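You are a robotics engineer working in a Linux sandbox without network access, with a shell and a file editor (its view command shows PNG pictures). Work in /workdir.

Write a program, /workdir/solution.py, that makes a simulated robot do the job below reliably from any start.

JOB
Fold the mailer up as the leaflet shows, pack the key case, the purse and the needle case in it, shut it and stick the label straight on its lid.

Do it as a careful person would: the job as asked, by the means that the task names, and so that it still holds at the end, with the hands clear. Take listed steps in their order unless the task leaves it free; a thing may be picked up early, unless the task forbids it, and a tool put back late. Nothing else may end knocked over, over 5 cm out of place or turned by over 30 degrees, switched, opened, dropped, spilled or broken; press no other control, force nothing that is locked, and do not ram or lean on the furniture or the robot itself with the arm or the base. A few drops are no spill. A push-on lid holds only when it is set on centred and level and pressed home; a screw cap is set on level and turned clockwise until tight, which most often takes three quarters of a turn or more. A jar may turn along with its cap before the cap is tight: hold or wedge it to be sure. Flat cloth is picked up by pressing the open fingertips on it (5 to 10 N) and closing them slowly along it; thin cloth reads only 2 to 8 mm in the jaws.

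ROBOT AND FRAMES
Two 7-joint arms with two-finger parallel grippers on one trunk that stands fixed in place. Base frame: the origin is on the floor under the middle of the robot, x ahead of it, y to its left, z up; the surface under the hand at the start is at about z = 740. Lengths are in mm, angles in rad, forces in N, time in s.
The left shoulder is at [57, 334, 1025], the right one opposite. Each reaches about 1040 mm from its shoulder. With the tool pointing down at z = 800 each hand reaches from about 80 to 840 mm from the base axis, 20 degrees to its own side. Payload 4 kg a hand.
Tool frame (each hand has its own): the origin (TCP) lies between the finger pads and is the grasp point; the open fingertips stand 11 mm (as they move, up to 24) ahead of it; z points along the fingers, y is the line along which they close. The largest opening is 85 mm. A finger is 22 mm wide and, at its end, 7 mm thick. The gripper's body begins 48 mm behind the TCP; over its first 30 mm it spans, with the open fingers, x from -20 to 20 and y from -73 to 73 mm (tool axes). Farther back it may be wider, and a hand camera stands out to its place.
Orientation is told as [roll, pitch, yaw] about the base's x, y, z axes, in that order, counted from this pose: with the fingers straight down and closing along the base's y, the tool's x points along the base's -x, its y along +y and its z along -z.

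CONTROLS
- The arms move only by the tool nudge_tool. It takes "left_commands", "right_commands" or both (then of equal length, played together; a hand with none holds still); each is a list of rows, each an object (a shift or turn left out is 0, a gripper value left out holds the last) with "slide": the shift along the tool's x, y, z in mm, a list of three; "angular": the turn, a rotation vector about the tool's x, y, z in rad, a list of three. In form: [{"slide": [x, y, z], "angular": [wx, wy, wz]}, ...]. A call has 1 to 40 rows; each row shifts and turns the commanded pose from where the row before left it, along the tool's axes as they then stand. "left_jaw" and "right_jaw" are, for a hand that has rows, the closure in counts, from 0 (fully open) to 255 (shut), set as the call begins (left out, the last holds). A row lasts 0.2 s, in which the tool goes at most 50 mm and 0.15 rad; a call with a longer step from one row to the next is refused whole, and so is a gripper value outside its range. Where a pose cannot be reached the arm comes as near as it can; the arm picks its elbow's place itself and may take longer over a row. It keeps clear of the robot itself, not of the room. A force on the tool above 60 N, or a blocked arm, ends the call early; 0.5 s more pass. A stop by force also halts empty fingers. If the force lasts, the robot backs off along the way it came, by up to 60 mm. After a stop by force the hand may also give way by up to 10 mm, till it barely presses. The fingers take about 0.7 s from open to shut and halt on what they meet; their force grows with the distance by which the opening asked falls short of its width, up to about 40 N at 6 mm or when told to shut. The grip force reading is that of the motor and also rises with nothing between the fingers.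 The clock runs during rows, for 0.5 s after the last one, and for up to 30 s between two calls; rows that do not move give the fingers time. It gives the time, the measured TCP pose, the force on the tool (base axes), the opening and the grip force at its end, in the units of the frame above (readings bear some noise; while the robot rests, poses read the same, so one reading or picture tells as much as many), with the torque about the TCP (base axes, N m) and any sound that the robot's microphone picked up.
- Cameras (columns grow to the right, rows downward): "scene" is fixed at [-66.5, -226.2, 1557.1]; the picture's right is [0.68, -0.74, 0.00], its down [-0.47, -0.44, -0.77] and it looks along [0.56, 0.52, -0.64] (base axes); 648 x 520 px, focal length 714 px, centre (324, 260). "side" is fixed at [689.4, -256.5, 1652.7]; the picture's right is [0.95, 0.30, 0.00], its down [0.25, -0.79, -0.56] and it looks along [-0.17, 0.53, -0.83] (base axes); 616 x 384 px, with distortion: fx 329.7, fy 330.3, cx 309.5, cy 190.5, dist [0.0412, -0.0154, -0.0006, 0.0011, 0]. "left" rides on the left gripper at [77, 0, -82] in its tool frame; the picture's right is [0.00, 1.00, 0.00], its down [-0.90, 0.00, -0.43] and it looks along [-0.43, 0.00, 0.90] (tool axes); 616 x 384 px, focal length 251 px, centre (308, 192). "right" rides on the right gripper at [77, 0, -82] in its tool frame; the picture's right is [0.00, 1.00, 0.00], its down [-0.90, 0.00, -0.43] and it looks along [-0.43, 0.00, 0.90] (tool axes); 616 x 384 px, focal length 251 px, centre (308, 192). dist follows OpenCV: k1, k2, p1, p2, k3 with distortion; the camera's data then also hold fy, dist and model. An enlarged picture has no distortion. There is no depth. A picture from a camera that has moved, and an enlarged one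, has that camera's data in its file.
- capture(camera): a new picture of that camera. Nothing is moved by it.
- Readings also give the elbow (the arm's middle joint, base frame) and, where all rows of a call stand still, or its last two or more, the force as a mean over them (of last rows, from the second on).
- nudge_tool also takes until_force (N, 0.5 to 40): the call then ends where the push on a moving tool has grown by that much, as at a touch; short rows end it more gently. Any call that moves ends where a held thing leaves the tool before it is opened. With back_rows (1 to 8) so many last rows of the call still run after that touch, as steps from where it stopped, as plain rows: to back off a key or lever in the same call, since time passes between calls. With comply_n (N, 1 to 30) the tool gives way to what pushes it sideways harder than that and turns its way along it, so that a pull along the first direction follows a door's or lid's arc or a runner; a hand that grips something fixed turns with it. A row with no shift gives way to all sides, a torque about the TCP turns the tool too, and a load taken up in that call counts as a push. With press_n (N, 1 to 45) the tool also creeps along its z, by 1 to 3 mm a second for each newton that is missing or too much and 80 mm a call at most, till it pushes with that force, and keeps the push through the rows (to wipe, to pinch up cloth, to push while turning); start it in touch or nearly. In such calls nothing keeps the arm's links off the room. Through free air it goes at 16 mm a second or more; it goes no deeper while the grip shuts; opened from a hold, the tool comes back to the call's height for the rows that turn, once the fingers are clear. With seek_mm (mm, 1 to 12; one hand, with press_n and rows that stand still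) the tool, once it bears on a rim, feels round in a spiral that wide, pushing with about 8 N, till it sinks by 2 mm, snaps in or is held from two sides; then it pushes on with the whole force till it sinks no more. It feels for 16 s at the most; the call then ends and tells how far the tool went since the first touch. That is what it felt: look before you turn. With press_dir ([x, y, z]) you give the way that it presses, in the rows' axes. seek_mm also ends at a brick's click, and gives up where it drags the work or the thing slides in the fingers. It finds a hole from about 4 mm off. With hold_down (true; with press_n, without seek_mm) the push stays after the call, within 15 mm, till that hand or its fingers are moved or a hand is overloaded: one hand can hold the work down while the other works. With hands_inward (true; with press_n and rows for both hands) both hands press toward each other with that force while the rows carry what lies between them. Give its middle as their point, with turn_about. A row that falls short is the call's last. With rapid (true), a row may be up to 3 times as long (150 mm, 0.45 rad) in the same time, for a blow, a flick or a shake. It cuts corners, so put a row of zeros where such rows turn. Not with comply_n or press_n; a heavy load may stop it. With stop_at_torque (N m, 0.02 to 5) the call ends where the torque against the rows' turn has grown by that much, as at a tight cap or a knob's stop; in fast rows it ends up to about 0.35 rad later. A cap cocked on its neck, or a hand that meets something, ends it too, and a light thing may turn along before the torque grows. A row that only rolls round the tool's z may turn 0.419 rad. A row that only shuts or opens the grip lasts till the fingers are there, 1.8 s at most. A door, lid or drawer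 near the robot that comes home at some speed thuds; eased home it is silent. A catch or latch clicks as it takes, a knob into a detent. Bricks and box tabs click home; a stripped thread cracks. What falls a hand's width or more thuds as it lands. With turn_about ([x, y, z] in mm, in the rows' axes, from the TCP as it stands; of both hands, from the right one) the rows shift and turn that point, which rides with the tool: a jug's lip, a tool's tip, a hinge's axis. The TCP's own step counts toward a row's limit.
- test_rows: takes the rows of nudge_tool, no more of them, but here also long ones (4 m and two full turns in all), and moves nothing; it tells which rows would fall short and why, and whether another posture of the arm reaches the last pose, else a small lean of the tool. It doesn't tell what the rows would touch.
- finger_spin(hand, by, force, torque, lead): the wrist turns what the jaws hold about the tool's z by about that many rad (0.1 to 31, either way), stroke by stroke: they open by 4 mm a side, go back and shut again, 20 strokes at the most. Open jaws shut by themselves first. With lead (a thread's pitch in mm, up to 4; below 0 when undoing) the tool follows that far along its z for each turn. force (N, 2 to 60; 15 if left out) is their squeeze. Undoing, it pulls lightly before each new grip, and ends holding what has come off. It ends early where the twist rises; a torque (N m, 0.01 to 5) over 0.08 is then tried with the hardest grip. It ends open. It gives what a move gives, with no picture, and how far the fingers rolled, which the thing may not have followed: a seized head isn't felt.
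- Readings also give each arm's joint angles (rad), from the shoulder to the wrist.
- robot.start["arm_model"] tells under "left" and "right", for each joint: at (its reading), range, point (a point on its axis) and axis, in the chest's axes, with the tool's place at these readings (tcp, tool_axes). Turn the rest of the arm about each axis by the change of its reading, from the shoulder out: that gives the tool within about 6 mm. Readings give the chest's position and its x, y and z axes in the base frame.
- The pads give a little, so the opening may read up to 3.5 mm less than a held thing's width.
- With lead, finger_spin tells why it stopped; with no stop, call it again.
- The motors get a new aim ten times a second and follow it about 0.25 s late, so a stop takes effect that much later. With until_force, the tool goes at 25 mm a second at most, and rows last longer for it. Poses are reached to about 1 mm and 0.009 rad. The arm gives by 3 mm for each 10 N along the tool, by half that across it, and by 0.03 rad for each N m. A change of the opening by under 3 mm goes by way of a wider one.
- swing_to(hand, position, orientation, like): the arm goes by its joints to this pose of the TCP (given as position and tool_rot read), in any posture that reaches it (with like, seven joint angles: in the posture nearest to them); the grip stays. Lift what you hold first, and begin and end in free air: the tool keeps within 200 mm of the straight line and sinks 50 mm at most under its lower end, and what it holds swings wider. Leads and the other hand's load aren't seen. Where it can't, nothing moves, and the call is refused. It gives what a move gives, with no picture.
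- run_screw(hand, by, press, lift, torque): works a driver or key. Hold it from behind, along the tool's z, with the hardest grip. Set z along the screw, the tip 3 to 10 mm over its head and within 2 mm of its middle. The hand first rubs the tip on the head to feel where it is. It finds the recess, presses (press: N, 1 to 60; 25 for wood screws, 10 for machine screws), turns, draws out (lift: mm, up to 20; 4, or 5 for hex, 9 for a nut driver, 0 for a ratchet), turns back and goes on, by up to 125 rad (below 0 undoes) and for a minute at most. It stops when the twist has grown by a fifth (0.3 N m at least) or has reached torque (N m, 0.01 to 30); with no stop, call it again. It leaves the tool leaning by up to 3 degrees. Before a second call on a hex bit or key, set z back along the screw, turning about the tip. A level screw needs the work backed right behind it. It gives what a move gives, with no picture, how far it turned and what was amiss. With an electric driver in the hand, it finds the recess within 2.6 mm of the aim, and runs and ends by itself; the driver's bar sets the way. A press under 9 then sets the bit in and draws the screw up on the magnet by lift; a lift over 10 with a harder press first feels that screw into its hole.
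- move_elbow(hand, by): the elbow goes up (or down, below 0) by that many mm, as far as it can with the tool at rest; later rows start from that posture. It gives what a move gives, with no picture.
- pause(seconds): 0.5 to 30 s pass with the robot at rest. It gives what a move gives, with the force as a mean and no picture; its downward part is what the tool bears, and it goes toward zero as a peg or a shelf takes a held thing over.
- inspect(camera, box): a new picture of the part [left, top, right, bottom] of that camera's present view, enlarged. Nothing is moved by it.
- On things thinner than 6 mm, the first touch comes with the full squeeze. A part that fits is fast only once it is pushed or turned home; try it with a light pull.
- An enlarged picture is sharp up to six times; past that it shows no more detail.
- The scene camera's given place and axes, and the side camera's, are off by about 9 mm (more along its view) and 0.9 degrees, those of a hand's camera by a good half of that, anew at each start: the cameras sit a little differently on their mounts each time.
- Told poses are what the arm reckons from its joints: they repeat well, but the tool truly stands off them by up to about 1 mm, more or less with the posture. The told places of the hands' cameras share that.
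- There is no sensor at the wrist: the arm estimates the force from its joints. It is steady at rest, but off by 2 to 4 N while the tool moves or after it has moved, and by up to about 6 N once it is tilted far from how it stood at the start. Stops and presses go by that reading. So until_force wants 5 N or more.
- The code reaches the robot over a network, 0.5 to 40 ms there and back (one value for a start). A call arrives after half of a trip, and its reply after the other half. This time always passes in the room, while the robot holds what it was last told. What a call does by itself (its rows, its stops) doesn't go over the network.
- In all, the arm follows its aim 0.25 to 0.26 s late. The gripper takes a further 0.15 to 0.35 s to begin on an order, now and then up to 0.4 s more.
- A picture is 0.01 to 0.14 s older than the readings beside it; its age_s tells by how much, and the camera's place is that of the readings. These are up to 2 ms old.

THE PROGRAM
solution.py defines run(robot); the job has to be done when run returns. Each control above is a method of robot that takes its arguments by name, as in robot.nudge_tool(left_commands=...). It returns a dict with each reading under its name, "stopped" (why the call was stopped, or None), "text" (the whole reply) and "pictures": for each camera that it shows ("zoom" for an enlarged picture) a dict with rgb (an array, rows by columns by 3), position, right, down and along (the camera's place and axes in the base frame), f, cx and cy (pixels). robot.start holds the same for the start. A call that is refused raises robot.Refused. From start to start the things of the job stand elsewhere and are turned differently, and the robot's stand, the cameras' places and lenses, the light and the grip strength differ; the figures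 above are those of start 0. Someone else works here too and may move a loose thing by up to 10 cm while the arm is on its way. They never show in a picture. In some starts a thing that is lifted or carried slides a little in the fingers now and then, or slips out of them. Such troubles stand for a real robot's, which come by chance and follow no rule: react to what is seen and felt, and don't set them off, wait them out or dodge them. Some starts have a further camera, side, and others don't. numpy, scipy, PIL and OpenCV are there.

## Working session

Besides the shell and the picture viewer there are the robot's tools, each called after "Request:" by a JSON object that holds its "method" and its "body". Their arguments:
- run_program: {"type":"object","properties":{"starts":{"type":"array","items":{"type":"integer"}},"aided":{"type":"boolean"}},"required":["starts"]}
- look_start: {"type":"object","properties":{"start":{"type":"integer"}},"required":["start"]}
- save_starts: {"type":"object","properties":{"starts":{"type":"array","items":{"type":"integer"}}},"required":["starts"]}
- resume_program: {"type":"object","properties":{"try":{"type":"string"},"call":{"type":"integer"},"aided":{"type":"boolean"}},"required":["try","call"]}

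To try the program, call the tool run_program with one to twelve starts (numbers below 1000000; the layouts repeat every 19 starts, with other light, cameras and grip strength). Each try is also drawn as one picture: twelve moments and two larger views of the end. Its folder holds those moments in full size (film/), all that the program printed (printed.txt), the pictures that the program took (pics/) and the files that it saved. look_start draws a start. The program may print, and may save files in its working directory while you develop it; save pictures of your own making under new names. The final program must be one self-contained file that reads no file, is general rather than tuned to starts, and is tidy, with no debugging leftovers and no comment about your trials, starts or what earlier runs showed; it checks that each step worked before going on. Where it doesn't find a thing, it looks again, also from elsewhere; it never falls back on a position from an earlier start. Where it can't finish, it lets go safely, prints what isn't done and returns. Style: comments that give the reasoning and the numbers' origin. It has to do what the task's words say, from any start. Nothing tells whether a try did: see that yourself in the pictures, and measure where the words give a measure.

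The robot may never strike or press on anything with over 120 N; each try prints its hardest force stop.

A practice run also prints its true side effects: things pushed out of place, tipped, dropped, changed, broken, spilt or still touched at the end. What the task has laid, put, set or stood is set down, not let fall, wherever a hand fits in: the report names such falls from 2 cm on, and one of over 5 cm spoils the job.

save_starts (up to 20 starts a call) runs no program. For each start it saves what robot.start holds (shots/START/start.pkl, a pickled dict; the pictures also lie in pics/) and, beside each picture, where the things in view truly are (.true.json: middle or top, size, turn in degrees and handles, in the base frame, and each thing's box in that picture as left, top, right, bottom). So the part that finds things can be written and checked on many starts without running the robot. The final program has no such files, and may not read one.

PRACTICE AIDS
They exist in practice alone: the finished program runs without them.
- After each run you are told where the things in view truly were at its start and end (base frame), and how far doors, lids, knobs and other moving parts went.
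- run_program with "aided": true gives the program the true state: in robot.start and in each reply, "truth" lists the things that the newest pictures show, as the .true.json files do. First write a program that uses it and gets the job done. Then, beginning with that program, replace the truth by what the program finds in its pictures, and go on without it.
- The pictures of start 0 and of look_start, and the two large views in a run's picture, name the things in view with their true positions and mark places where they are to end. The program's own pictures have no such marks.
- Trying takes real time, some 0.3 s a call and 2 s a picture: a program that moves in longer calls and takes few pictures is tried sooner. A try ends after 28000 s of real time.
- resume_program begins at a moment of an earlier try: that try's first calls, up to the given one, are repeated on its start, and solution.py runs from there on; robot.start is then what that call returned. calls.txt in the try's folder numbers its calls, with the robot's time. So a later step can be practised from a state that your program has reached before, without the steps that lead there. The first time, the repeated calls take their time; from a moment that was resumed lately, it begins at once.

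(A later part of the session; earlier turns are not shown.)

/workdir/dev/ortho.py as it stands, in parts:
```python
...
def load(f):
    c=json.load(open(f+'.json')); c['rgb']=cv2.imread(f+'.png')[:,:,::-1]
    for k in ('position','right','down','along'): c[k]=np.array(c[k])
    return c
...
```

```bash
cd /workdir && cat dev/aid.py dev/mk.sh tmp/lab5.py dev/ortho.py dev/mont.py
```

```text
from PIL import Image
import time
np.set_printoptions(precision=1, suppress=True, linewidth=170)
TRUE = {n: 'mailer ' + {'front': 'front wall', 'back': 'back wall', 'flap': 'tuck flap'}.get(n, n.replace('outer', 'outer wall').replace('inner', 'inner wall').replace('top', 'wall top').replace('wing', 'lid wing')) for n in PANELS}


class Eyes:
    def __init__(self, robot, arms):
        self.robot, self.arms, self.T, self.n, self.t0 = robot, arms, {}, 0, time.time()
        self.take(robot.start)
        self.shown = {}

    def take(self, r):
        t = r.get('truth') or []
        for x in (t['things'] if isinstance(t, dict) else t):
            self.T[x['name']] = x
        new = {x['name']: x for x in (t['things'] if isinstance(t, dict) else t)}
        if 'mailer' not in new and 'mailer left outer wall' in new and 'mailer right outer wall' in new:
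            a, b = (np.array(new['mailer %s outer wall' % s]['pivot']) for s in HANDS)
            self.T['mailer'] = dict(centre=list((a + b) / 2), yaw=round(np.degrees(np.arctan2(*(b - a)[1::-1])), 1), tilt=0)

    def look(self, m, cam, tag='', more=()):
        for c in (cam, *more):
            r = self.robot.capture(camera=c); self.take(r)
            Image.fromarray(r['pictures'][c]['rgb']).save('v%02d_%s_%s.png' % (self.n, tag.replace(' ', '_'), c))
        self.n += 1
        t = self.T['mailer']
        was = m.centre[:2].copy()
        m.centre[:2] = t['centre'][:2]; m.yaw = t['yaw']
        for n in m.angles:
            if TRUE[n] in self.T: m.angles[n] = self.T[TRUE[n]]['now']
        ch = {n: a for n, a in m.angles.items() if abs(a - self.shown.get(n, 0)) > 1.2}
        self.shown.update(ch)
        w = [h for h in HANDS if h == cam] or ['left']
        print('%-11s t%.0f c%s y%d%s' % (tag, self.arms.reading['t'], m.centre[:2].astype(int), m.yaw, ' tilt%d' % t['tilt'] if t['tilt'] else ''), 'p', m.into(self.arms.pose(w[0]))[:3].round().astype(int), 'F', (turn_z(-m.yaw) @ self.arms.force(w[0])).round().astype(int),
              ' '.join('%s=%.0f' % (''.join(w[0] for w in n.split()) if ' ' in n else n, a) for n, a in ch.items()), *self.arms.heard)
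        self.arms.heard.clear()
        if getattr(self,'watch',0): print('      items v', [round(m.into(np.r_[self.T[k]['centre'],0,0,0])[1]) for k in ('key case','purse','needle case') if k in self.T])

    def zoom(self, cam, P, size, name):
        if not hasattr(self, cam) or cam in HANDS: setattr(self, cam, self.robot.capture(camera=cam)['pictures'][cam])
        c = getattr(self, cam); d = np.array(P) - c['position']; z = d @ c['along']
        x, y = c['cx'] + c['f'] * (d @ c['right']) / z, c['cy'] + c['f'] * (d @ c['down']) / z
        w = c['f'] * size / z / 2; H, W = c['rgb'].shape[:2]; h = w * H / W
        r = self.robot.inspect(camera=cam, box=[int(v) for v in (max(0, x - w), max(0, y - h), min(W, x + w), min(H, y + h))]); self.take(r)
        Image.fromarray(r['pictures']['zoom']['rgb']).save(name + '.png')


def begin(robot):
    j = Job(robot); j.mailer = Mailer([0, 0, 740], 0); j.eyes.look(j.mailer, 'scene', 'begin', ('left', 'right'))
    return j
#!/bin/bash
cd /workdir; cat dev/core.py dev/steps.py dev/aid.py - > solution.py
PINCH=vec(-32,-33,0.8); HINGE=vec(0,-15.3,0.5)
def label_pose(roll, askew=0):
    axes=turn_z(askew)@turn([np.radians(-2),0,0])@np.array([[-1.,0,0],[0,0,1],[0,1,0]]).T
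    return swung(pose_from(PINCH-TIP*axes[:,2],axes,180),HINGE,(-roll,0,0))

def run(robot):
    j=begin(robot); m=j.mailer; arms=j.arms; E=j.eyes
    arms.aim={'left':arms.pose('left',90),'right':arms.pose('right',0)}
    E.look(m,'right','x')
    t=E.T['label']; c=np.array(t['centre']); yaw=t['yaw']; F=Mailer(c,yaw); H='right'
    idle=np.zeros(3)
    def look(tag,z=False):
        r=robot.capture(camera='left'); E.take(r); E.n+=1
        if z: E.zoom('scene',E.T['label']['centre'],240,'z%02d_%s'%(E.n,tag))
        t=E.T['label']; b=E.T['mailer']; B=Mailer([*b['centre'][:2],740],b['yaw']); f=turn_z(-yaw)@(arms.force(H)-idle); lc=B.into(np.r_[t['centre'],0,0,0])[:3].round()
        print(tag,B.into(arms.pose(H))[:3],'w',arms.width(H),'F',f.round(),'lab',lc,t['yaw']-b['yaw'],t['tilt'],t['foot_top_z'],'box',b['centre'][:2],b['yaw'],*arms.heard); arms.heard.clear()
    g=label_pose(0)
    arms.go({H:[raised(arms.aim[H],60),np.r_[raised(arms.aim[H],60)[:5],F.out(g)[5]]]})
    arms.go({H:[F.out(g+vec(0,-70,90,0,0,0)),F.out(g+vec(0,-35,2,0,0,0))]},jaws={H:22})
    arms.go({H:[F.out(g)]},speed=40,wait=2); idle=arms.force(H)
    arms.go({H:[F.out(g)]},jaws={H:0},wait=5,loaded=True)
    arms.go({H:[F.out(label_pose(b)) for b in np.linspace(0,60,6)]},speed=20,spin_rate=25,loaded=True)
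    arms.go({H:[F.out(label_pose(60)+vec(0,-5,9,0,0,0))]},speed=8,loaded=True)
    arms.go({H:[F.out(label_pose(55)+vec(0,-10,110,0,0,0))]},speed=80); look('off')
    L=Mailer(m.centre+m.way((22,0,72.5)),m.yaw)
    at=lambda roll,a,dz=0:L.out(label_pose(roll)+vec(0,61*(1-cosd(a)),61*sind(a)+dz,0,0,0))
    arms.go({H:[at(15,28,70),at(0,28,15)]},speed=150); idle=arms.force(H); look('over',1)
    for roll,a in ((0,28),(0,22),(8,16),(16,10),(24,5),(30,0)):
        arms.go({H:[at(roll,a)]},speed=15,spin_rate=15,loaded=True,wait=1); look('a%d'%a,1)
    tap=lambda u,v:L.out(vec(u,v,0,0,0,90))
    arms.go({'left':[np.r_[arms.aim['left'][:5],tap(0,0)[5]]]})
    arms.go({'left':[raised(tap(0,28),90),raised(tap(0,28),4)]},jaws={'left':0})
    arms.press('left',8,hold_down=True); look('held',1)
    arms.go({H:[at(36,0,2)]},jaws={H:6},wait=3,loaded=True); look('open',1)
    p=arms.aim[H]; back=np.r_[-axes_of(p)[:,2],0,0,0]
    arms.go({H:[p+25*back]},speed=25); look('out',1)
    arms.go({H:[p+120*back+vec(0,-150,0,0,0,0)]})
    arms.go({'left':[raised(tap(0,28),30)]}); look('free',1)
    for u,v in ((0,0),(-31,31),(31,31),(-31,0),(31,0),(0,-31),(-31,-31),(31,-31)):
        arms.go({'left':[raised(tap(u,v),12),raised(tap(u,v),1)]},speed=100); arms.press('left',10,wait=5); arms.go({'left':[raised(tap(u,v),12)]},speed=100)
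    arms.go({'left':[raised(tap(-100,0),150)]}); look('done',1)
import json,cv2,numpy as np,sys
def load(f):
    c=json.load(open(f+'.json')); c['rgb']=cv2.imread(f+'.png')[:,:,::-1]
    for k in ('position','right','down','along'): c[k]=np.array(c[k])
    return c
def proj(c,P):
    d=P-c['position']; z=d@c['along']
    return np.stack([c['cx']+c['f']*(d@c['right'])/z,c['cy']+c['f']*(d@c['down'])/z],-1)
def ortho(c,o,U,Vv,ur,vr,s):
    u=np.arange(ur[0],ur[1],1/s); v=np.arange(vr[1],vr[0],-1/s)
    P=o+u[None,:,None]*U+v[:,None,None]*Vv
    m=proj(c,P).astype(np.float32)-.5
    return cv2.remap(np.ascontiguousarray(c['rgb']),m[...,0],m[...,1],cv2.INTER_CUBIC)
def grid(im,ur,vr,s,st=20):
    im=im.copy()
    for u in range(int(np.ceil(ur[0]/st)*st),int(ur[1]),st):
        x=int((u-ur[0])*s); ov=im.copy(); cv2.line(ov,(x,0),(x,im.shape[0]),(0,255,255),1); im=cv2.addWeighted(im,.75,ov,.25,0); cv2.putText(im,str(u),(x+1,10),0,.35,(255,255,0),1)
    for v in range(int(np.ceil(vr[0]/st)*st),int(vr[1]),st):
        y=int((vr[1]-v)*s); ov=im.copy(); cv2.line(ov,(0,y),(im.shape[1],y),(0,255,255),1); im=cv2.addWeighted(im,.75,ov,.25,0); cv2.putText(im,str(v),(0,y-1),0,.35,(255,255,0),1)
    return im
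import sys
from PIL import Image
# mont.py out cols scale files...
out,cols,sc=sys.argv[1],int(sys.argv[2]),float(sys.argv[3]); ims=[Image.open(f).convert('RGB') for f in sys.argv[4:]]
ims=[i.resize((int(i.width*sc),int(i.height*sc)),Image.LANCZOS) for i in ims]
w=max(i.width for i in ims); h=max(i.height for i in ims)
W=Image.new('RGB',(w*cols,h*((len(ims)+cols-1)//cols)))
for k,i in enumerate(ims): W.paste(i,((k%cols)*w,(k//cols)*h))
W.save(out)
```

```bash
cd /workdir && cat dev/kin.py dev/chk.py && ls runs | tr '\n' ' ' && ls runs/029_start12 | head -80 | tr '\n' ' ' && python -c "
import json;print(json.dumps(json.load(open('shots/0/pics/000_scene.true.json')))[:5000])"
```

```text
import numpy as np,pickle,json,glob
from scipy.spatial.transform import Rotation as Rot
R0=np.diag([-1.,1,-1])
def rv(w):
    t=np.linalg.norm(w)
    if t<1e-12: return np.eye(3)
    k=w/t; K=np.array([[0,-k[2],k[1]],[k[2],0,-k[0]],[-k[1],k[0],0]]); return np.eye(3)+np.sin(t)*K+(1-np.cos(t))*K@K
class Arm:
    def __init__(s,m,chest):
        s.q0=np.array(m['at']); s.pt=np.array(m['point'])+chest; s.ax=np.array(m['axis']); s.ax/=np.linalg.norm(s.ax,axis=1)[:,None]
        s.tcp=np.array(m['tcp'])+chest; s.R=Rot.from_matrix(np.array(m['tool_axes']).T).as_matrix(); s.lim=np.array(m['range']); s.q=s.q0.copy()
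    def fk(s,q):
        R=np.eye(3); t=np.zeros(3); P=[];A=[]
        for i in range(7):
            p=R@s.pt[i]+t; a=R@s.ax[i]; P.append(p);A.append(a)
            Q=rv(a*(q[i]-s.q0[i])); R=Q@R; t=Q@(t-p)+p
        return R@s.tcp+t,R@s.R,np.array(P),np.array(A)
    def ik(s,p,R,q=None,it=30):
        q=(s.q if q is None else q).copy()
        for k in range(it):
            x,Q,P,A=s.fk(q); e=np.r_[(p-x)/300,Rot.from_matrix(R@Q.T).as_rotvec()]
            if np.abs(e).max()<2e-4 and k>2: break
            J=np.vstack([np.cross(A,x-P).T/300,A.T]); free=np.ones(7)
            for _ in range(3):
                Jf=J*free; Ji=Jf.T@np.linalg.inv(Jf@Jf.T+1e-4*np.eye(6)); n=np.zeros(7); n[2]=-.1*q[2] if k<3 else 0
                dq=Ji@e+(np.eye(7)-Ji@Jf)@(n*free); dq*=min(1,.3/np.abs(dq).max().clip(1e-9))
                bad=((q+dq<s.lim[:,0])&(q<=s.lim[:,0]+1e-6))|((q+dq>s.lim[:,1])&(q>=s.lim[:,1]-1e-6))
                if not (bad&(free>0)).any(): break
                free[bad]=0
            q=np.clip(q+dq*free,s.lim[:,0],s.lim[:,1])
        x,Q,P,A=s.fk(q); return q,np.linalg.norm(p-x),Rot.from_matrix(R@Q.T).magnitude()
def hand_boxes(w):
    "centre, half size, rotation in the tool frame for opening w"
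    I=np.eye(3); y=w/2+5.5; s=(y-13.2+12.4)/66.6; tip=24-66.6*(1-np.sqrt(1-min(((w/2-1.5+13.2-0)/66.6),.99)**2))*0
    tip=24-13*(w/85)**2.2; B=[]
    for g in(-1,1):
        B.append(([0,g*(w/2+3.2),tip-18.5],[11,3.2,18.5],I)); B.append(([0,g*(w/2+9.5),tip-24],[7,3.2,17.5],I))
        def link(a,b,hx,hy):
            a=np.array([0,g*a[0],a[1]]);b=np.array([0,g*b[0],b[1]]); z=b-a; L=np.linalg.norm(z); z=z/L; x=np.array([1.,0,0]); B.append(((a+b)/2,[hx,hy,L/2+hy*.8],np.stack([x,np.cross(z,x),z],1)))
        f=w/85
        link((w/2+6,tip-44),(w/2+25,tip-51),13,6.5)
        link((w/2+25,tip-51),(54+8*f,-64-24*f),14,6.5)
        link((w/2+6+4,tip-44-14*(1-f)-8*f),(13,-77),19.5,5.5)
    B+=[([0,0,-78],[12,40,28],I),([0,0,-140],[36,36,36],I),([-42.5,0,-103],[11.5,17,19],I),([81,0,-100],[13,14,13],rv(np.array([0,-.44,0]))),([54,0,-120],[20,6,5],rv(np.array([0,-.44,0]))),([56,0,-153],[22,45,13],I),([0,0,-245],[42,42,70],I)]
    return [(np.array(c,float),np.array(h,float),R) for c,h,R in B]
_G=np.array([[a,b,c] for a in(-1,0,1) for b in(-1,0,1) for c in(-1,-.5,0,.5,1)])
def hand_pts(w): return np.vstack([c+(_G*h)@R.T for c,h,R in hand_boxes(w)])
def hand_dist(P,p,R,w):
    L=(P-p)@R; d=1e9
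    for c,h,Q in hand_boxes(w): d=min(d,np.linalg.norm(np.maximum(np.abs((L-c)@Q)-h,0),axis=1).min())
    return d
class Refused(Exception): pass
class Fake:
    "kinematics only"
    Refused=Refused
    def __init__(s,n):
        s.start=pickle.load(open(f'/workdir/shots/{n}/start.pkl','rb')); T={}
        for f in glob.glob(f'/workdir/shots/{n}/pics/*.true.json'):
            for t in json.load(open(f))['things']: T[t['name']]=t
        s.start['truth']=list(T.values()); s.H=('left','right'); s.t=0; s.n=0
        s.arm={h:Arm(s.start['arm_model'][h],np.array(s.start['chest position'])) for h in s.H}
        s.cmd={h:s.arm[h].fk(s.arm[h].q)[:2] for h in s.H}; s.w={h:85. for h in s.H}
    def reply(s):
        r={'stopped':None,'text':'','t':s.t,'truth':s.start['truth'],'pictures':dict(s.start['pictures'],zoom=s.start['pictures']['scene'])}
        for h in s.H:
            p,R=s.cmd[h]; r.update({h+'_position':list(p),h+'_tool_rot':list(Rot.from_matrix(R@R0.T).as_euler('xyz')),h+'_contact_force':[0,0,0],h+'_grip_width':s.w[h],h+'_joint angles':list(s.arm[h].q),h+'_wrist_torque':[0,0,0],h+'_grasp_force':0})
        return r
    def nudge_tool(s,**k):
        s.n+=1; bad={}; dm=1e9
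        for h in s.H:
            if h+'_jaw' in k and h+'_commands' in k: s.w[h]=max(0,85.3-.336*k[h+'_jaw'])
        N=len(k.get('left_commands') or k.get('right_commands'))
        for i in range(N):
            for h in s.H:
                if h+'_commands' not in k: continue
                r=k[h+'_commands'][i]; p,R=s.cmd[h]; p=p+R@np.array(r.get('slide',[0,0,0.])); R=R@rv(np.array(r.get('angular',[0,0,0.]),float)); s.cmd[h]=p,R
                a=s.arm[h]; a.q,e,g=a.ik(p,R)
                if (e>2 or g>.02) and h not in bad: bad[h]=(i,round(e),round(g,2),np.round(a.q,2))
            p,R=s.cmd['left']; dm=min(dm,hand_dist(p+hand_pts(s.w['left'])@R.T,*s.cmd['right'],s.w['right']))
        if bad: print('!! call',s.n,'short',bad)
        if dm<20: print('!! call',s.n,'hands %.0f mm apart'%dm)
        s.t+=.2*N+.5; return s.reply()
    def pause(s,seconds): s.t+=seconds; return s.reply()
    def capture(s,camera): return s.reply()
    def inspect(s,camera,box): return s.reply()
import sys; sys.path[:0]=['/workdir/dev','/workdir']
import numpy as np, pickle, kin, cv2
from core import *
ST=pickle.load(open('/workdir/shots/12/start.pkl','rb'))
def _samples():
    S={}
    for n,p in PANELS.items():
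        q=np.array(p[3],np.float32); pts=[]
        for a,b in zip(q,np.roll(q,-1,0)): pts+=list(np.linspace(a,b,int(np.linalg.norm(b-a)/3)+2))
        lo,hi=q.min(0),q.max(0)
        pts+=[(u,v) for u in np.arange(lo[0],hi[0],5) for v in np.arange(lo[1],hi[1],5) if cv2.pointPolygonTest(q,(float(u),float(v)),False)>0]
        S[n]=np.c_[np.array(pts),np.zeros(len(pts))]
    return S
S=_samples()
PART=['pad','backing','link1','link2','knuckle']*2+['palm','cyl','backbox','camera','cambar','vision','wrist']
def clear(pose,w,ang,skip=()):
    "per panel: clearance and hand part; the pads and backing are left out for panels in skip"
    F=panel_frames(ang); R=axes_of(pose); p=tcp_of(pose); out={}; B=kin.hand_boxes(w)
    for n,(A,t) in F.items():
        L=(S[n]@A.T+t-p)@R; best=(1e9,'')
        if np.linalg.norm(L-[0,0,-80],axis=1).min()>200: continue
        for (c,h,Q),nm in zip(B,PART):
            if n in skip and nm in('pad','backing'): continue
            e=np.abs((L-c)@Q)-h; d=(np.linalg.norm(np.maximum(e,0),axis=1)+np.minimum(e.max(1),0)).min()-1.5
            best=min(best,(d,nm))
        out[n]=best
    z=[((p+(c+(kin._G*h)@Q.T)@R.T)[:,2].min(),nm) for (c,h,Q),nm in zip(B,PART) if nm not in('pad','backing')]; out['table']=min(z)
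    return out
def check(tag,hand,seq,other=None,skip=(),oskip=('bottom',),places=((400,260),(470,260),(440,200),(440,330)),lim=8,w=0,ow=0):
    "seq: list of (pose, angles[, width[, other pose]]) in the mailer frame"
    worst={}; dense=[]
    seq=[(np.array(s[0],float),s[1],s[2] if len(s)>2 else w,np.array(s[3],float) if len(s)>3 else other) for s in seq]
    for i,(a,b) in enumerate(zip(seq,seq[1:]+seq[-1:])):
        n=max(1,int(max(np.linalg.norm(a[0][:3]-b[0][:3])/12,np.abs(a[0][3:]-b[0][3:]).max()/8)))
        for f in np.arange(n)/n:
            dense.append((i+f,a[0]+f*(b[0]-a[0]),{k:a[1].get(k,0)*(1-f)+f*b[1].get(k,0) for k in PANELS},a[2]*(1-f)+f*b[2],None if a[3] is None else a[3]+f*(b[3]-a[3])))
    def note(k,d,nm,i):
        if d<worst.get(k,(1e9,))[0]: worst[k]=(round(d),nm,round(i,1))
    for i,pose,ang,ww,o in dense:
        for n,(d,nm) in clear(pose,ww,ang,skip).items(): note(n,d,nm,i)
        if o is not None:
            for n,(d,nm) in clear(o,ow,ang,oskip).items(): note('O:'+n,d,nm,i)
            note('hands',min(kin.hand_dist(tcp_of(pose)+kin.hand_pts(ww)@axes_of(pose).T,tcp_of(o),axes_of(o),ow),kin.hand_dist(tcp_of(o)+kin.hand_pts(ow)@axes_of(o).T,tcp_of(pose),axes_of(pose),ww))-10,'',i)
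    msg=' '.join('%s:%d(%s@%s)'%(k,*v) for k,v in worst.items() if v[0]<lim)
    for c in places:
        m=Mailer([*c,740],-90)
        for h,ps in ((hand,[(d[0],d[1]) for d in dense]),([x for x in HANDS if x!=hand][0],[(d[0],d[4]) for d in dense[::4] if d[4] is not None])):
            if not ps: continue
            arm=kin.Arm(ST['arm_model'][h],np.array(ST['chest position'])); s=pose_from(*arm.fk(arm.q)[:2],90)
            mid=np.r_[450,330 if h=='left' else 100,950,0,0,90]; bad=[]
            for q in list(np.linspace(s,mid,8))+list(np.linspace(mid,m.out(ps[0][1]),14)): arm.q=arm.ik(tcp_of(q),axes_of(q))[0]
            for i,q in ps:
                q=m.out(q); arm.q,e,g=arm.ik(tcp_of(q),axes_of(q))
                if e>1.5 or g>.01: bad.append((round(i,1),e,[j+1 for j in range(7) if min(arm.q[j]-arm.lim[j,0],arm.lim[j,1]-arm.q[j])<1e-3]))
            if bad: msg+=' | REACH %s %s @%s..%s %.0fmm J%s'%(h,c,bad[0][0],bad[-1][0],max(b[1] for b in bad),max(bad,key=lambda b:b[1])[2])
    print(tag,'->',msg or 'ok')
002_start2 003_start12 004_start12 005_start12 006_start12 007_start12 008_start12 009_start12 010_start12 011_start12 012_start12 013_start12 014_start12 015_start12 016_start12 017_start12 018_start12 019_start12 020_start12 021_start12 022_start12 023_start12 024_start12 025_start12 026_start12 027_start12 028_start12 029_start12 030_start12 031_start12 032_start12 033_start12 034_start12 035_start12 036_start12 037_start0 037_start1 037_start2 037_start3 038_start12 039_start12 040_start12 041_start12 042_start12 043_start12 044_start12 045_start12 046_start12 047_start12 048_start12 049_start12 050_start12 050_start18 051_start12 052_start12 052_start14 053_start14 054_start14 055_start1 055_start11 055_start15 055_start16 055_start6 055_start9 056_start14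 056_start3 057_start1 057_start14 057_start6 057_start9 058_start12 059_start1 059_start12 059_start14 059_start6 060_start12 061_start12 a.png b.png calls.txt film film.png pics printed.txt solution.py v00_begin_left.png v00_begin_right.png v00_begin_scene.png v01_want_50_left.png v01_want_50_right.png v02_want_100_left.png v02_want_100_right.png v03_want_150_left.png v03_want_150_right.png v04_left_back_ear_left.png v04_left_back_ear_right.png v05_want_37_left.png v05_want_37_right.png v06_want_97_left.png v06_want_97_right.png v07_want_150_left.png v07_want_150_right.png v08_left_front_ear_left.png v08_left_front_ear_right.png v09_want_50_left.png v09_want_50_right.png v10_want_110_left.png v10_want_110_right.png v11_want_150_left.png v11_want_150_right.png v12_right_back_ear_left.png v12_right_back_ear_right.png v13_want_38_left.png v13_want_38_right.png v14_want_98_left.png v14_want_98_right.png v15_want_150_left.png v15_want_150_right.png v16_right_front_ear_left.png v16_right_front_ear_right.png v17_before_left.png v17_before_right.png v17_before_scene.png v18_prised_left.png v18_prised_right.png v18_prised_scene.png v19_hooked_left.png v19_hooked_right.png v19_hooked_scene.png v20_outer_up_left.png v20_outer_up_right.png v20_outer_up_scene.png v21_outer_free_left.png v21_outer_free_right.png v21_outer_free_scene.png v22_under_left.png v22_under_right.png v22_under_scene.png v23_curl_65_left.png v23_curl_65_right.png v23_curl_65_scene.png v24_curl_95_left.png v24_curl_95_right.png v24_curl_95_scene.png v25_curl_130_left.png v25_curl_130_right.png v25_curl_130_scene.png v26_curl_141_w43.9_left.png v26_curl_141_w43.9_right.png v26_curl_141_w43.9_scene.png v27_curl_153_w35.4_left.png v27_curl_153_w35.4_right.png v27_curl_153_w35.4_scene.png v28_curl_168_w24.5_left.png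 v28_curl_168_w24.5_right.png v28_curl_168_w24.5_scene.png v29_curl_180_w10.9_left.png {"time_s": 0.0, "things": [{"name": "mailer", "centre": [414.0, 255.0, 741.0], "size": [196.0, 123.0, 3.0], "yaw": -94.0, "tilt": 0, "foot_top_z": [740.0, 743.0], "box": [222, 331, 376, 454]}, {"name": "key case", "centre": [347.0, 651.0, 748.0], "size": [95.0, 48.0, 17.0], "yaw": -139.0, "tilt": 0, "foot_top_z": [740.0, 757.0], "box": [79, 262, 121, 308]}, {"name": "mailer inside", "top": [418.0, 254.0, 743.0], "size": [152.0, 96.0], "yaw": -94.0}, {"name": "purse", "centre": [629.0, 473.0, 749.0], "size": [76.0, 52.0, 18.0], "yaw": 101.0, "tilt": 0, "foot_top_z": [740.0, 758.0], "box": [270, 235, 315, 268]}, {"name": "needle case", "centre": [630.0, 591.0, 748.0], "size": [70.0, 40.0, 16.0], "yaw": -43.0, "tilt": 0, "foot_top_z": [740.0, 756.0], "box": [228, 214, 267, 235]}, {"name": "label", "centre": [679.0, -31.0, 815.0], "size": [92.0, 92.0, 0.0], "yaw": -53.0, "tilt": 0, "foot_top_z": [814.0, 816.0], "box": [537, 325, 615, 379]}, {"name": "mailer right inner wall", "centre": [401.0, 47.0, 741.0], "handles": [[399.0, 21.0, 741.0]], "moves": "turns", "axis": [-1.0, 0.06, 0.0], "pivot": [403.0, 81.0, 741.0], "now": 0.0, "shut_open": [90.0, 0.0], "box": [356, 435, 453, 520]}, {"name": "mailer right wall top", "centre": [403.0, 84.0, 741.0], "moves": "turns", "axis": [-1.0, 0.06, 0.0], "pivot": [403.0, 88.0, 741.0], "now": 0.0, "shut_open": [90.0, 0.0], "box": [353, 432, 416, 488]}, {"name": "mailer right outer wall", "centre": [405.0, 122.0, 741.0], "moves": "turns", "axis": [-1.0, 0.06, 0.0], "pivot": [408.0, 157.0, 741.0], "now": 0.0, "shut_open": [90.0, 0.0], "box": [314, 402, 414, 487]}, {"name": "mailer right front ear", "centre": [312.0, 138.0, 741.0], "handles": [[314.0, 116.0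, 741.0]], "moves": "turns", "axis": [-1.0, 0.06, 0.0], "pivot": [311.0, 166.0, 741.0], "now": -0.0, "shut_open": [90.0, 0.0], "box": [275, 453, 339, 504]}, {"name": "mailer right back ear", "centre": [501.0, 126.0, 741.0], "handles": [[495.0, 105.0, 741.0]], "moves": "turns", "axis": [-1.0, 0.06, 0.0], "pivot": [504.0, 154.0, 741.0], "now": 0.0, "shut_open": [90.0, 0.0], "box": [376, 376, 428, 422]}, {"name": "mailer left inner wall", "centre": [427.0, 462.0, 741.0], "handles": [[428.0, 489.0, 741.0]], "moves": "turns", "axis": [1.0, -0.06, 0.0], "pivot": [425.0, 428.0, 741.0], "now": 0.0, "shut_open": [90.0, 0.0], "box": [170, 290, 252, 346]}, {"name": "mailer left wall top", "centre": [424.0, 425.0, 741.0], "moves": "turns", "axis": [1.0, -0.06, 0.0], "pivot": [424.0, 422.0, 741.0], "now": 0.0, "shut_open": [90.0, 0.0], "box": [194, 309, 254, 347]}, {"name": "mailer front wall", "centre": [318.0, 261.0, 741.0], "moves": "turns", "axis": [0.06, 1.0, 0.0], "pivot": [352.0, 259.0, 741.0], "now": 0.0, "shut_open": [90.0, 0.0], "box": [186, 374, 312, 484]}, {"name": "mailer right lid wing", "centre": [597.0, 130.0, 741.0], "handles": [[608.0, 103.0, 741.0]], "moves": "turns", "axis": [-1.0, 0.06, 0.0], "pivot": [597.0, 156.0, 741.0], "now": 0.0, "shut_open": [90.0, 0.0], "box": [404, 345, 457, 379]}, {"name": "mailer back wall", "centre": [510.0, 249.0, 741.0], "moves": "turns", "axis": [-0.06, -1.0, 0.0], "pivot": [475.0, 251.0, 741.0], "now": -0.0, "shut_open": [90.0, 0.0], "box": [286, 311, 406, 401]}]}
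```

```bash
cd /workdir && for r in 027 029 030 031 033 036 038 039 041 049; do echo == $r; ls -d runs/${r}_*; sed -n '/^def run/,$p' runs/${r}_start12/solution.py | head -30; done
```

```text
== 027
runs/027_start12
def run(robot):
    j=begin(robot); m=j.mailer
    j.holder='right',j.arms.pose('right')[:2]
    j.arms.aim['right']=j.arms.pose('right',180); j.arms.aim['left']=j.arms.pose('left',90)
    j.go('left', [raised(j.where('left'), 40), (30, 255, 245, 0, -12, 90)])
    j.back_over()
    j.eyes.zoom('scene',j.mailer.centre+[0,0,60],500,'a')
== 029
runs/029_start12
def run(robot):
    j=begin(robot); m=j.mailer
    m.angles['front']=87
    j.arms.aim['right']=j.arms.pose('right',180); j.arms.aim['left']=j.arms.pose('left',90)
    j.go('left',[(-220,180,240,0,0,90)])
    j.ears('left')
    j.let_go()
    j.ears('right')
    j.eyes.zoom('scene',m.centre+[0,0,60],500,'a')
    j.side_wall('right')
    j.park('right')
    j.eyes.zoom('scene',m.centre+[0,0,60],500,'b')
== 030
runs/030_start12
def run(robot):
    j=begin(robot); m=j.mailer; arms=j.arms
    j.arms.aim['right']=j.arms.pose('right',0); j.arms.aim['left']=j.arms.pose('left',90)
    look=lambda t:j.eyes.look(m,'right',t)
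    p=roll_pose(1,180,10)
    j.go('right',[p],13,wait=3,loaded=True); look('loose w%.1f'%arms.width('right'))
    for n in (10,18,28):
        arms.press('right',n,wait=8); look('press %d'%n)
    j.go('right',[j.where('right')],0,wait=3,loaded=True); look('pinch w%.1f'%arms.width('right'))
    j.go('right',[j.where('right')],24,wait=3); look('open')
    j.go('right',[raised(p,90)],speed=80); look('done')
== 031
runs/031_start12
def run(robot):
    j=begin(robot); m=j.mailer; arms=j.arms
    j.arms.aim['right']=j.arms.pose('right',0); j.arms.aim['left']=j.arms.pose('left',90)
    look=lambda t:j.eyes.look(m,'right',t)
    p=j.where('right')
    j.go('right',[raised(p,-2)],14.5,wait=3,loaded=True,free=True); look('loose w%.1f'%arms.width('right')); print(arms.force('left'))
    for n in (10,18,28):
        arms.press('right',n,wait=8); look('press %d'%n)
    j.go('right',[raised(j.where('right'),-2)],0,wait=3,loaded=True,free=True); look('pinch w%.1f'%arms.width('right'))
    j.go('right',[arms.mailer_aim] if 0 else [m.into(arms.aim['right'])],24,wait=3,free=True); look('open')
    j.go('right',[raised(p,90)],speed=80); look('done')
== 033
runs/033_start12
def run(robot):
    j=begin(robot); m=j.mailer; arms=j.arms
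    j.arms.aim['right']=j.arms.pose('right',0); j.arms.aim['left']=j.arms.pose('left',90)
    look=lambda t:j.eyes.look(m,'right',t)
    p=j.where('right')
    for lean,z,w in ((32,22,13),(40,30,11.5)):
        q=np.r_[95,8,z,leaning(0,lean)]
        j.go('right',[q],w,speed=30,spin_rate=15,loaded=True,free=True); look('w%.1f'%arms.width('right'))
        for n in (20,32,45):
            arms.press('right',n,wait=10); look('press %d'%n); print(j.where('right'))
        here=j.where('right')
        j.go('right',[raised(here,6)],17,wait=3,free=True); look('eased')
        if m.angles['right top']>75: break
    j.go('right',[raised(here,6)],24,wait=3,free=True); look('open')
    if m.angles['right top']>70:
        j.go('right',[raised(p,90)],speed=80); look('done')
== 036
runs/036_start12
def run(robot):
    j=begin(robot); m=j.mailer; arms=j.arms
    j.arms.aim['right']=j.arms.pose('right',0); j.arms.aim['left']=j.arms.pose('left',90)
    def look(t):
        j.eyes.look(m,'right',t); print('     ',[m.angles['right '+n] for n in('outer','top','inner')],arms.width('right'),j.where('right'))
        j.eyes.zoom('left',m.out(vec(90,-33,5,0,0,0))[:3],90,'z%02d'%j.eyes.n)
    look('start')
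    q=np.r_[94,6,23,leaning(0,30)]
    j.go('right',[q],speed=30,spin_rate=15,loaded=True,free=True)
    arms.press('right',6,wait=4); look('6')
    p=j.where('right')
    j.go('right',[swung(p,vec(94,0,74),(0,-7,0))],spin_rate=5,wait=2,loaded=True,free=True); look('swung')
    for n in (15,30,45):
        arms.press('right',n,wait=5); look('p%d'%n)
    j.go('right',[m.into(arms.aim['right'])],0,wait=3,free=True,loaded=True); look('pinch')
    j.go('right',[m.into(arms.aim['right'])],13,wait=3,free=True,loaded=True); look('loose')
    arms.press('right',45,wait=5); look('p45')
== 038
runs/038_start12
def run(robot):
    j=begin(robot); m=j.mailer; arms=j.arms
    arms.aim['right']=arms.pose('right',0); arms.aim['left']=arms.pose('left',90)
    j.holder='left',arms.pose('left')[:2]
    j.lock('right')
    j.let_go()
    j.park('left',90); j.park('right',HOLD_IN['right'][5]); j.hold('right',HOLD_IN['right'])
    j.side_wall('left')
    j.let_go(); j.park('right'); j.park('left')
    j.eyes.look(m,'scene','walls done',('left',))
    level=5
    for n in ('key case','purse','needle case'): level=j.pack(n,level)
    j.wings()
    j.shut()
== 039
runs/039_start12
def run(robot):
    j=begin(robot); m=j.mailer; arms=j.arms
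    arms.aim['right']=arms.pose('right',-90); arms.aim['left']=arms.pose('left',0)
    m.angles['back']=86.1
    level=5
    for n in ('key case','purse','needle case'): level=j.pack(n,level)
    j.wings()
    j.shut()
== 041
runs/041_start12
def run(robot):
    j=begin(robot); m=j.mailer; arms=j.arms; j.eyes.watch=1
    arms.aim['right']=arms.pose('right',0); arms.aim['left']=arms.pose('left',0)
    m.angles['back']=86.1; j.eyes.look(m,'left','again',('right',))
    j.lower(86.1,49)
    j.shut()
== 049
runs/049_start12
def run(robot):
    j=begin(robot); m=j.mailer; arms=j.arms
    m.angles['back']=88
    arms.aim['right']=arms.pose('right',0); arms.aim['left']=arms.pose('left',0)
    at={h:j.where(h) for h in HANDS}
    j.both({h:[p+vec(SIDE[h]*110,0,0,0,0,0), p+vec(SIDE[h]*170,0,110,0,0,0)] for h,p in at.items()},speed=150)
    arms.swing('left',m.out(vec(-240,-10,220,-10,0,90)),[-0.3,0.8,0,1.1,0,1.25,0.3])
    j.shut()
```

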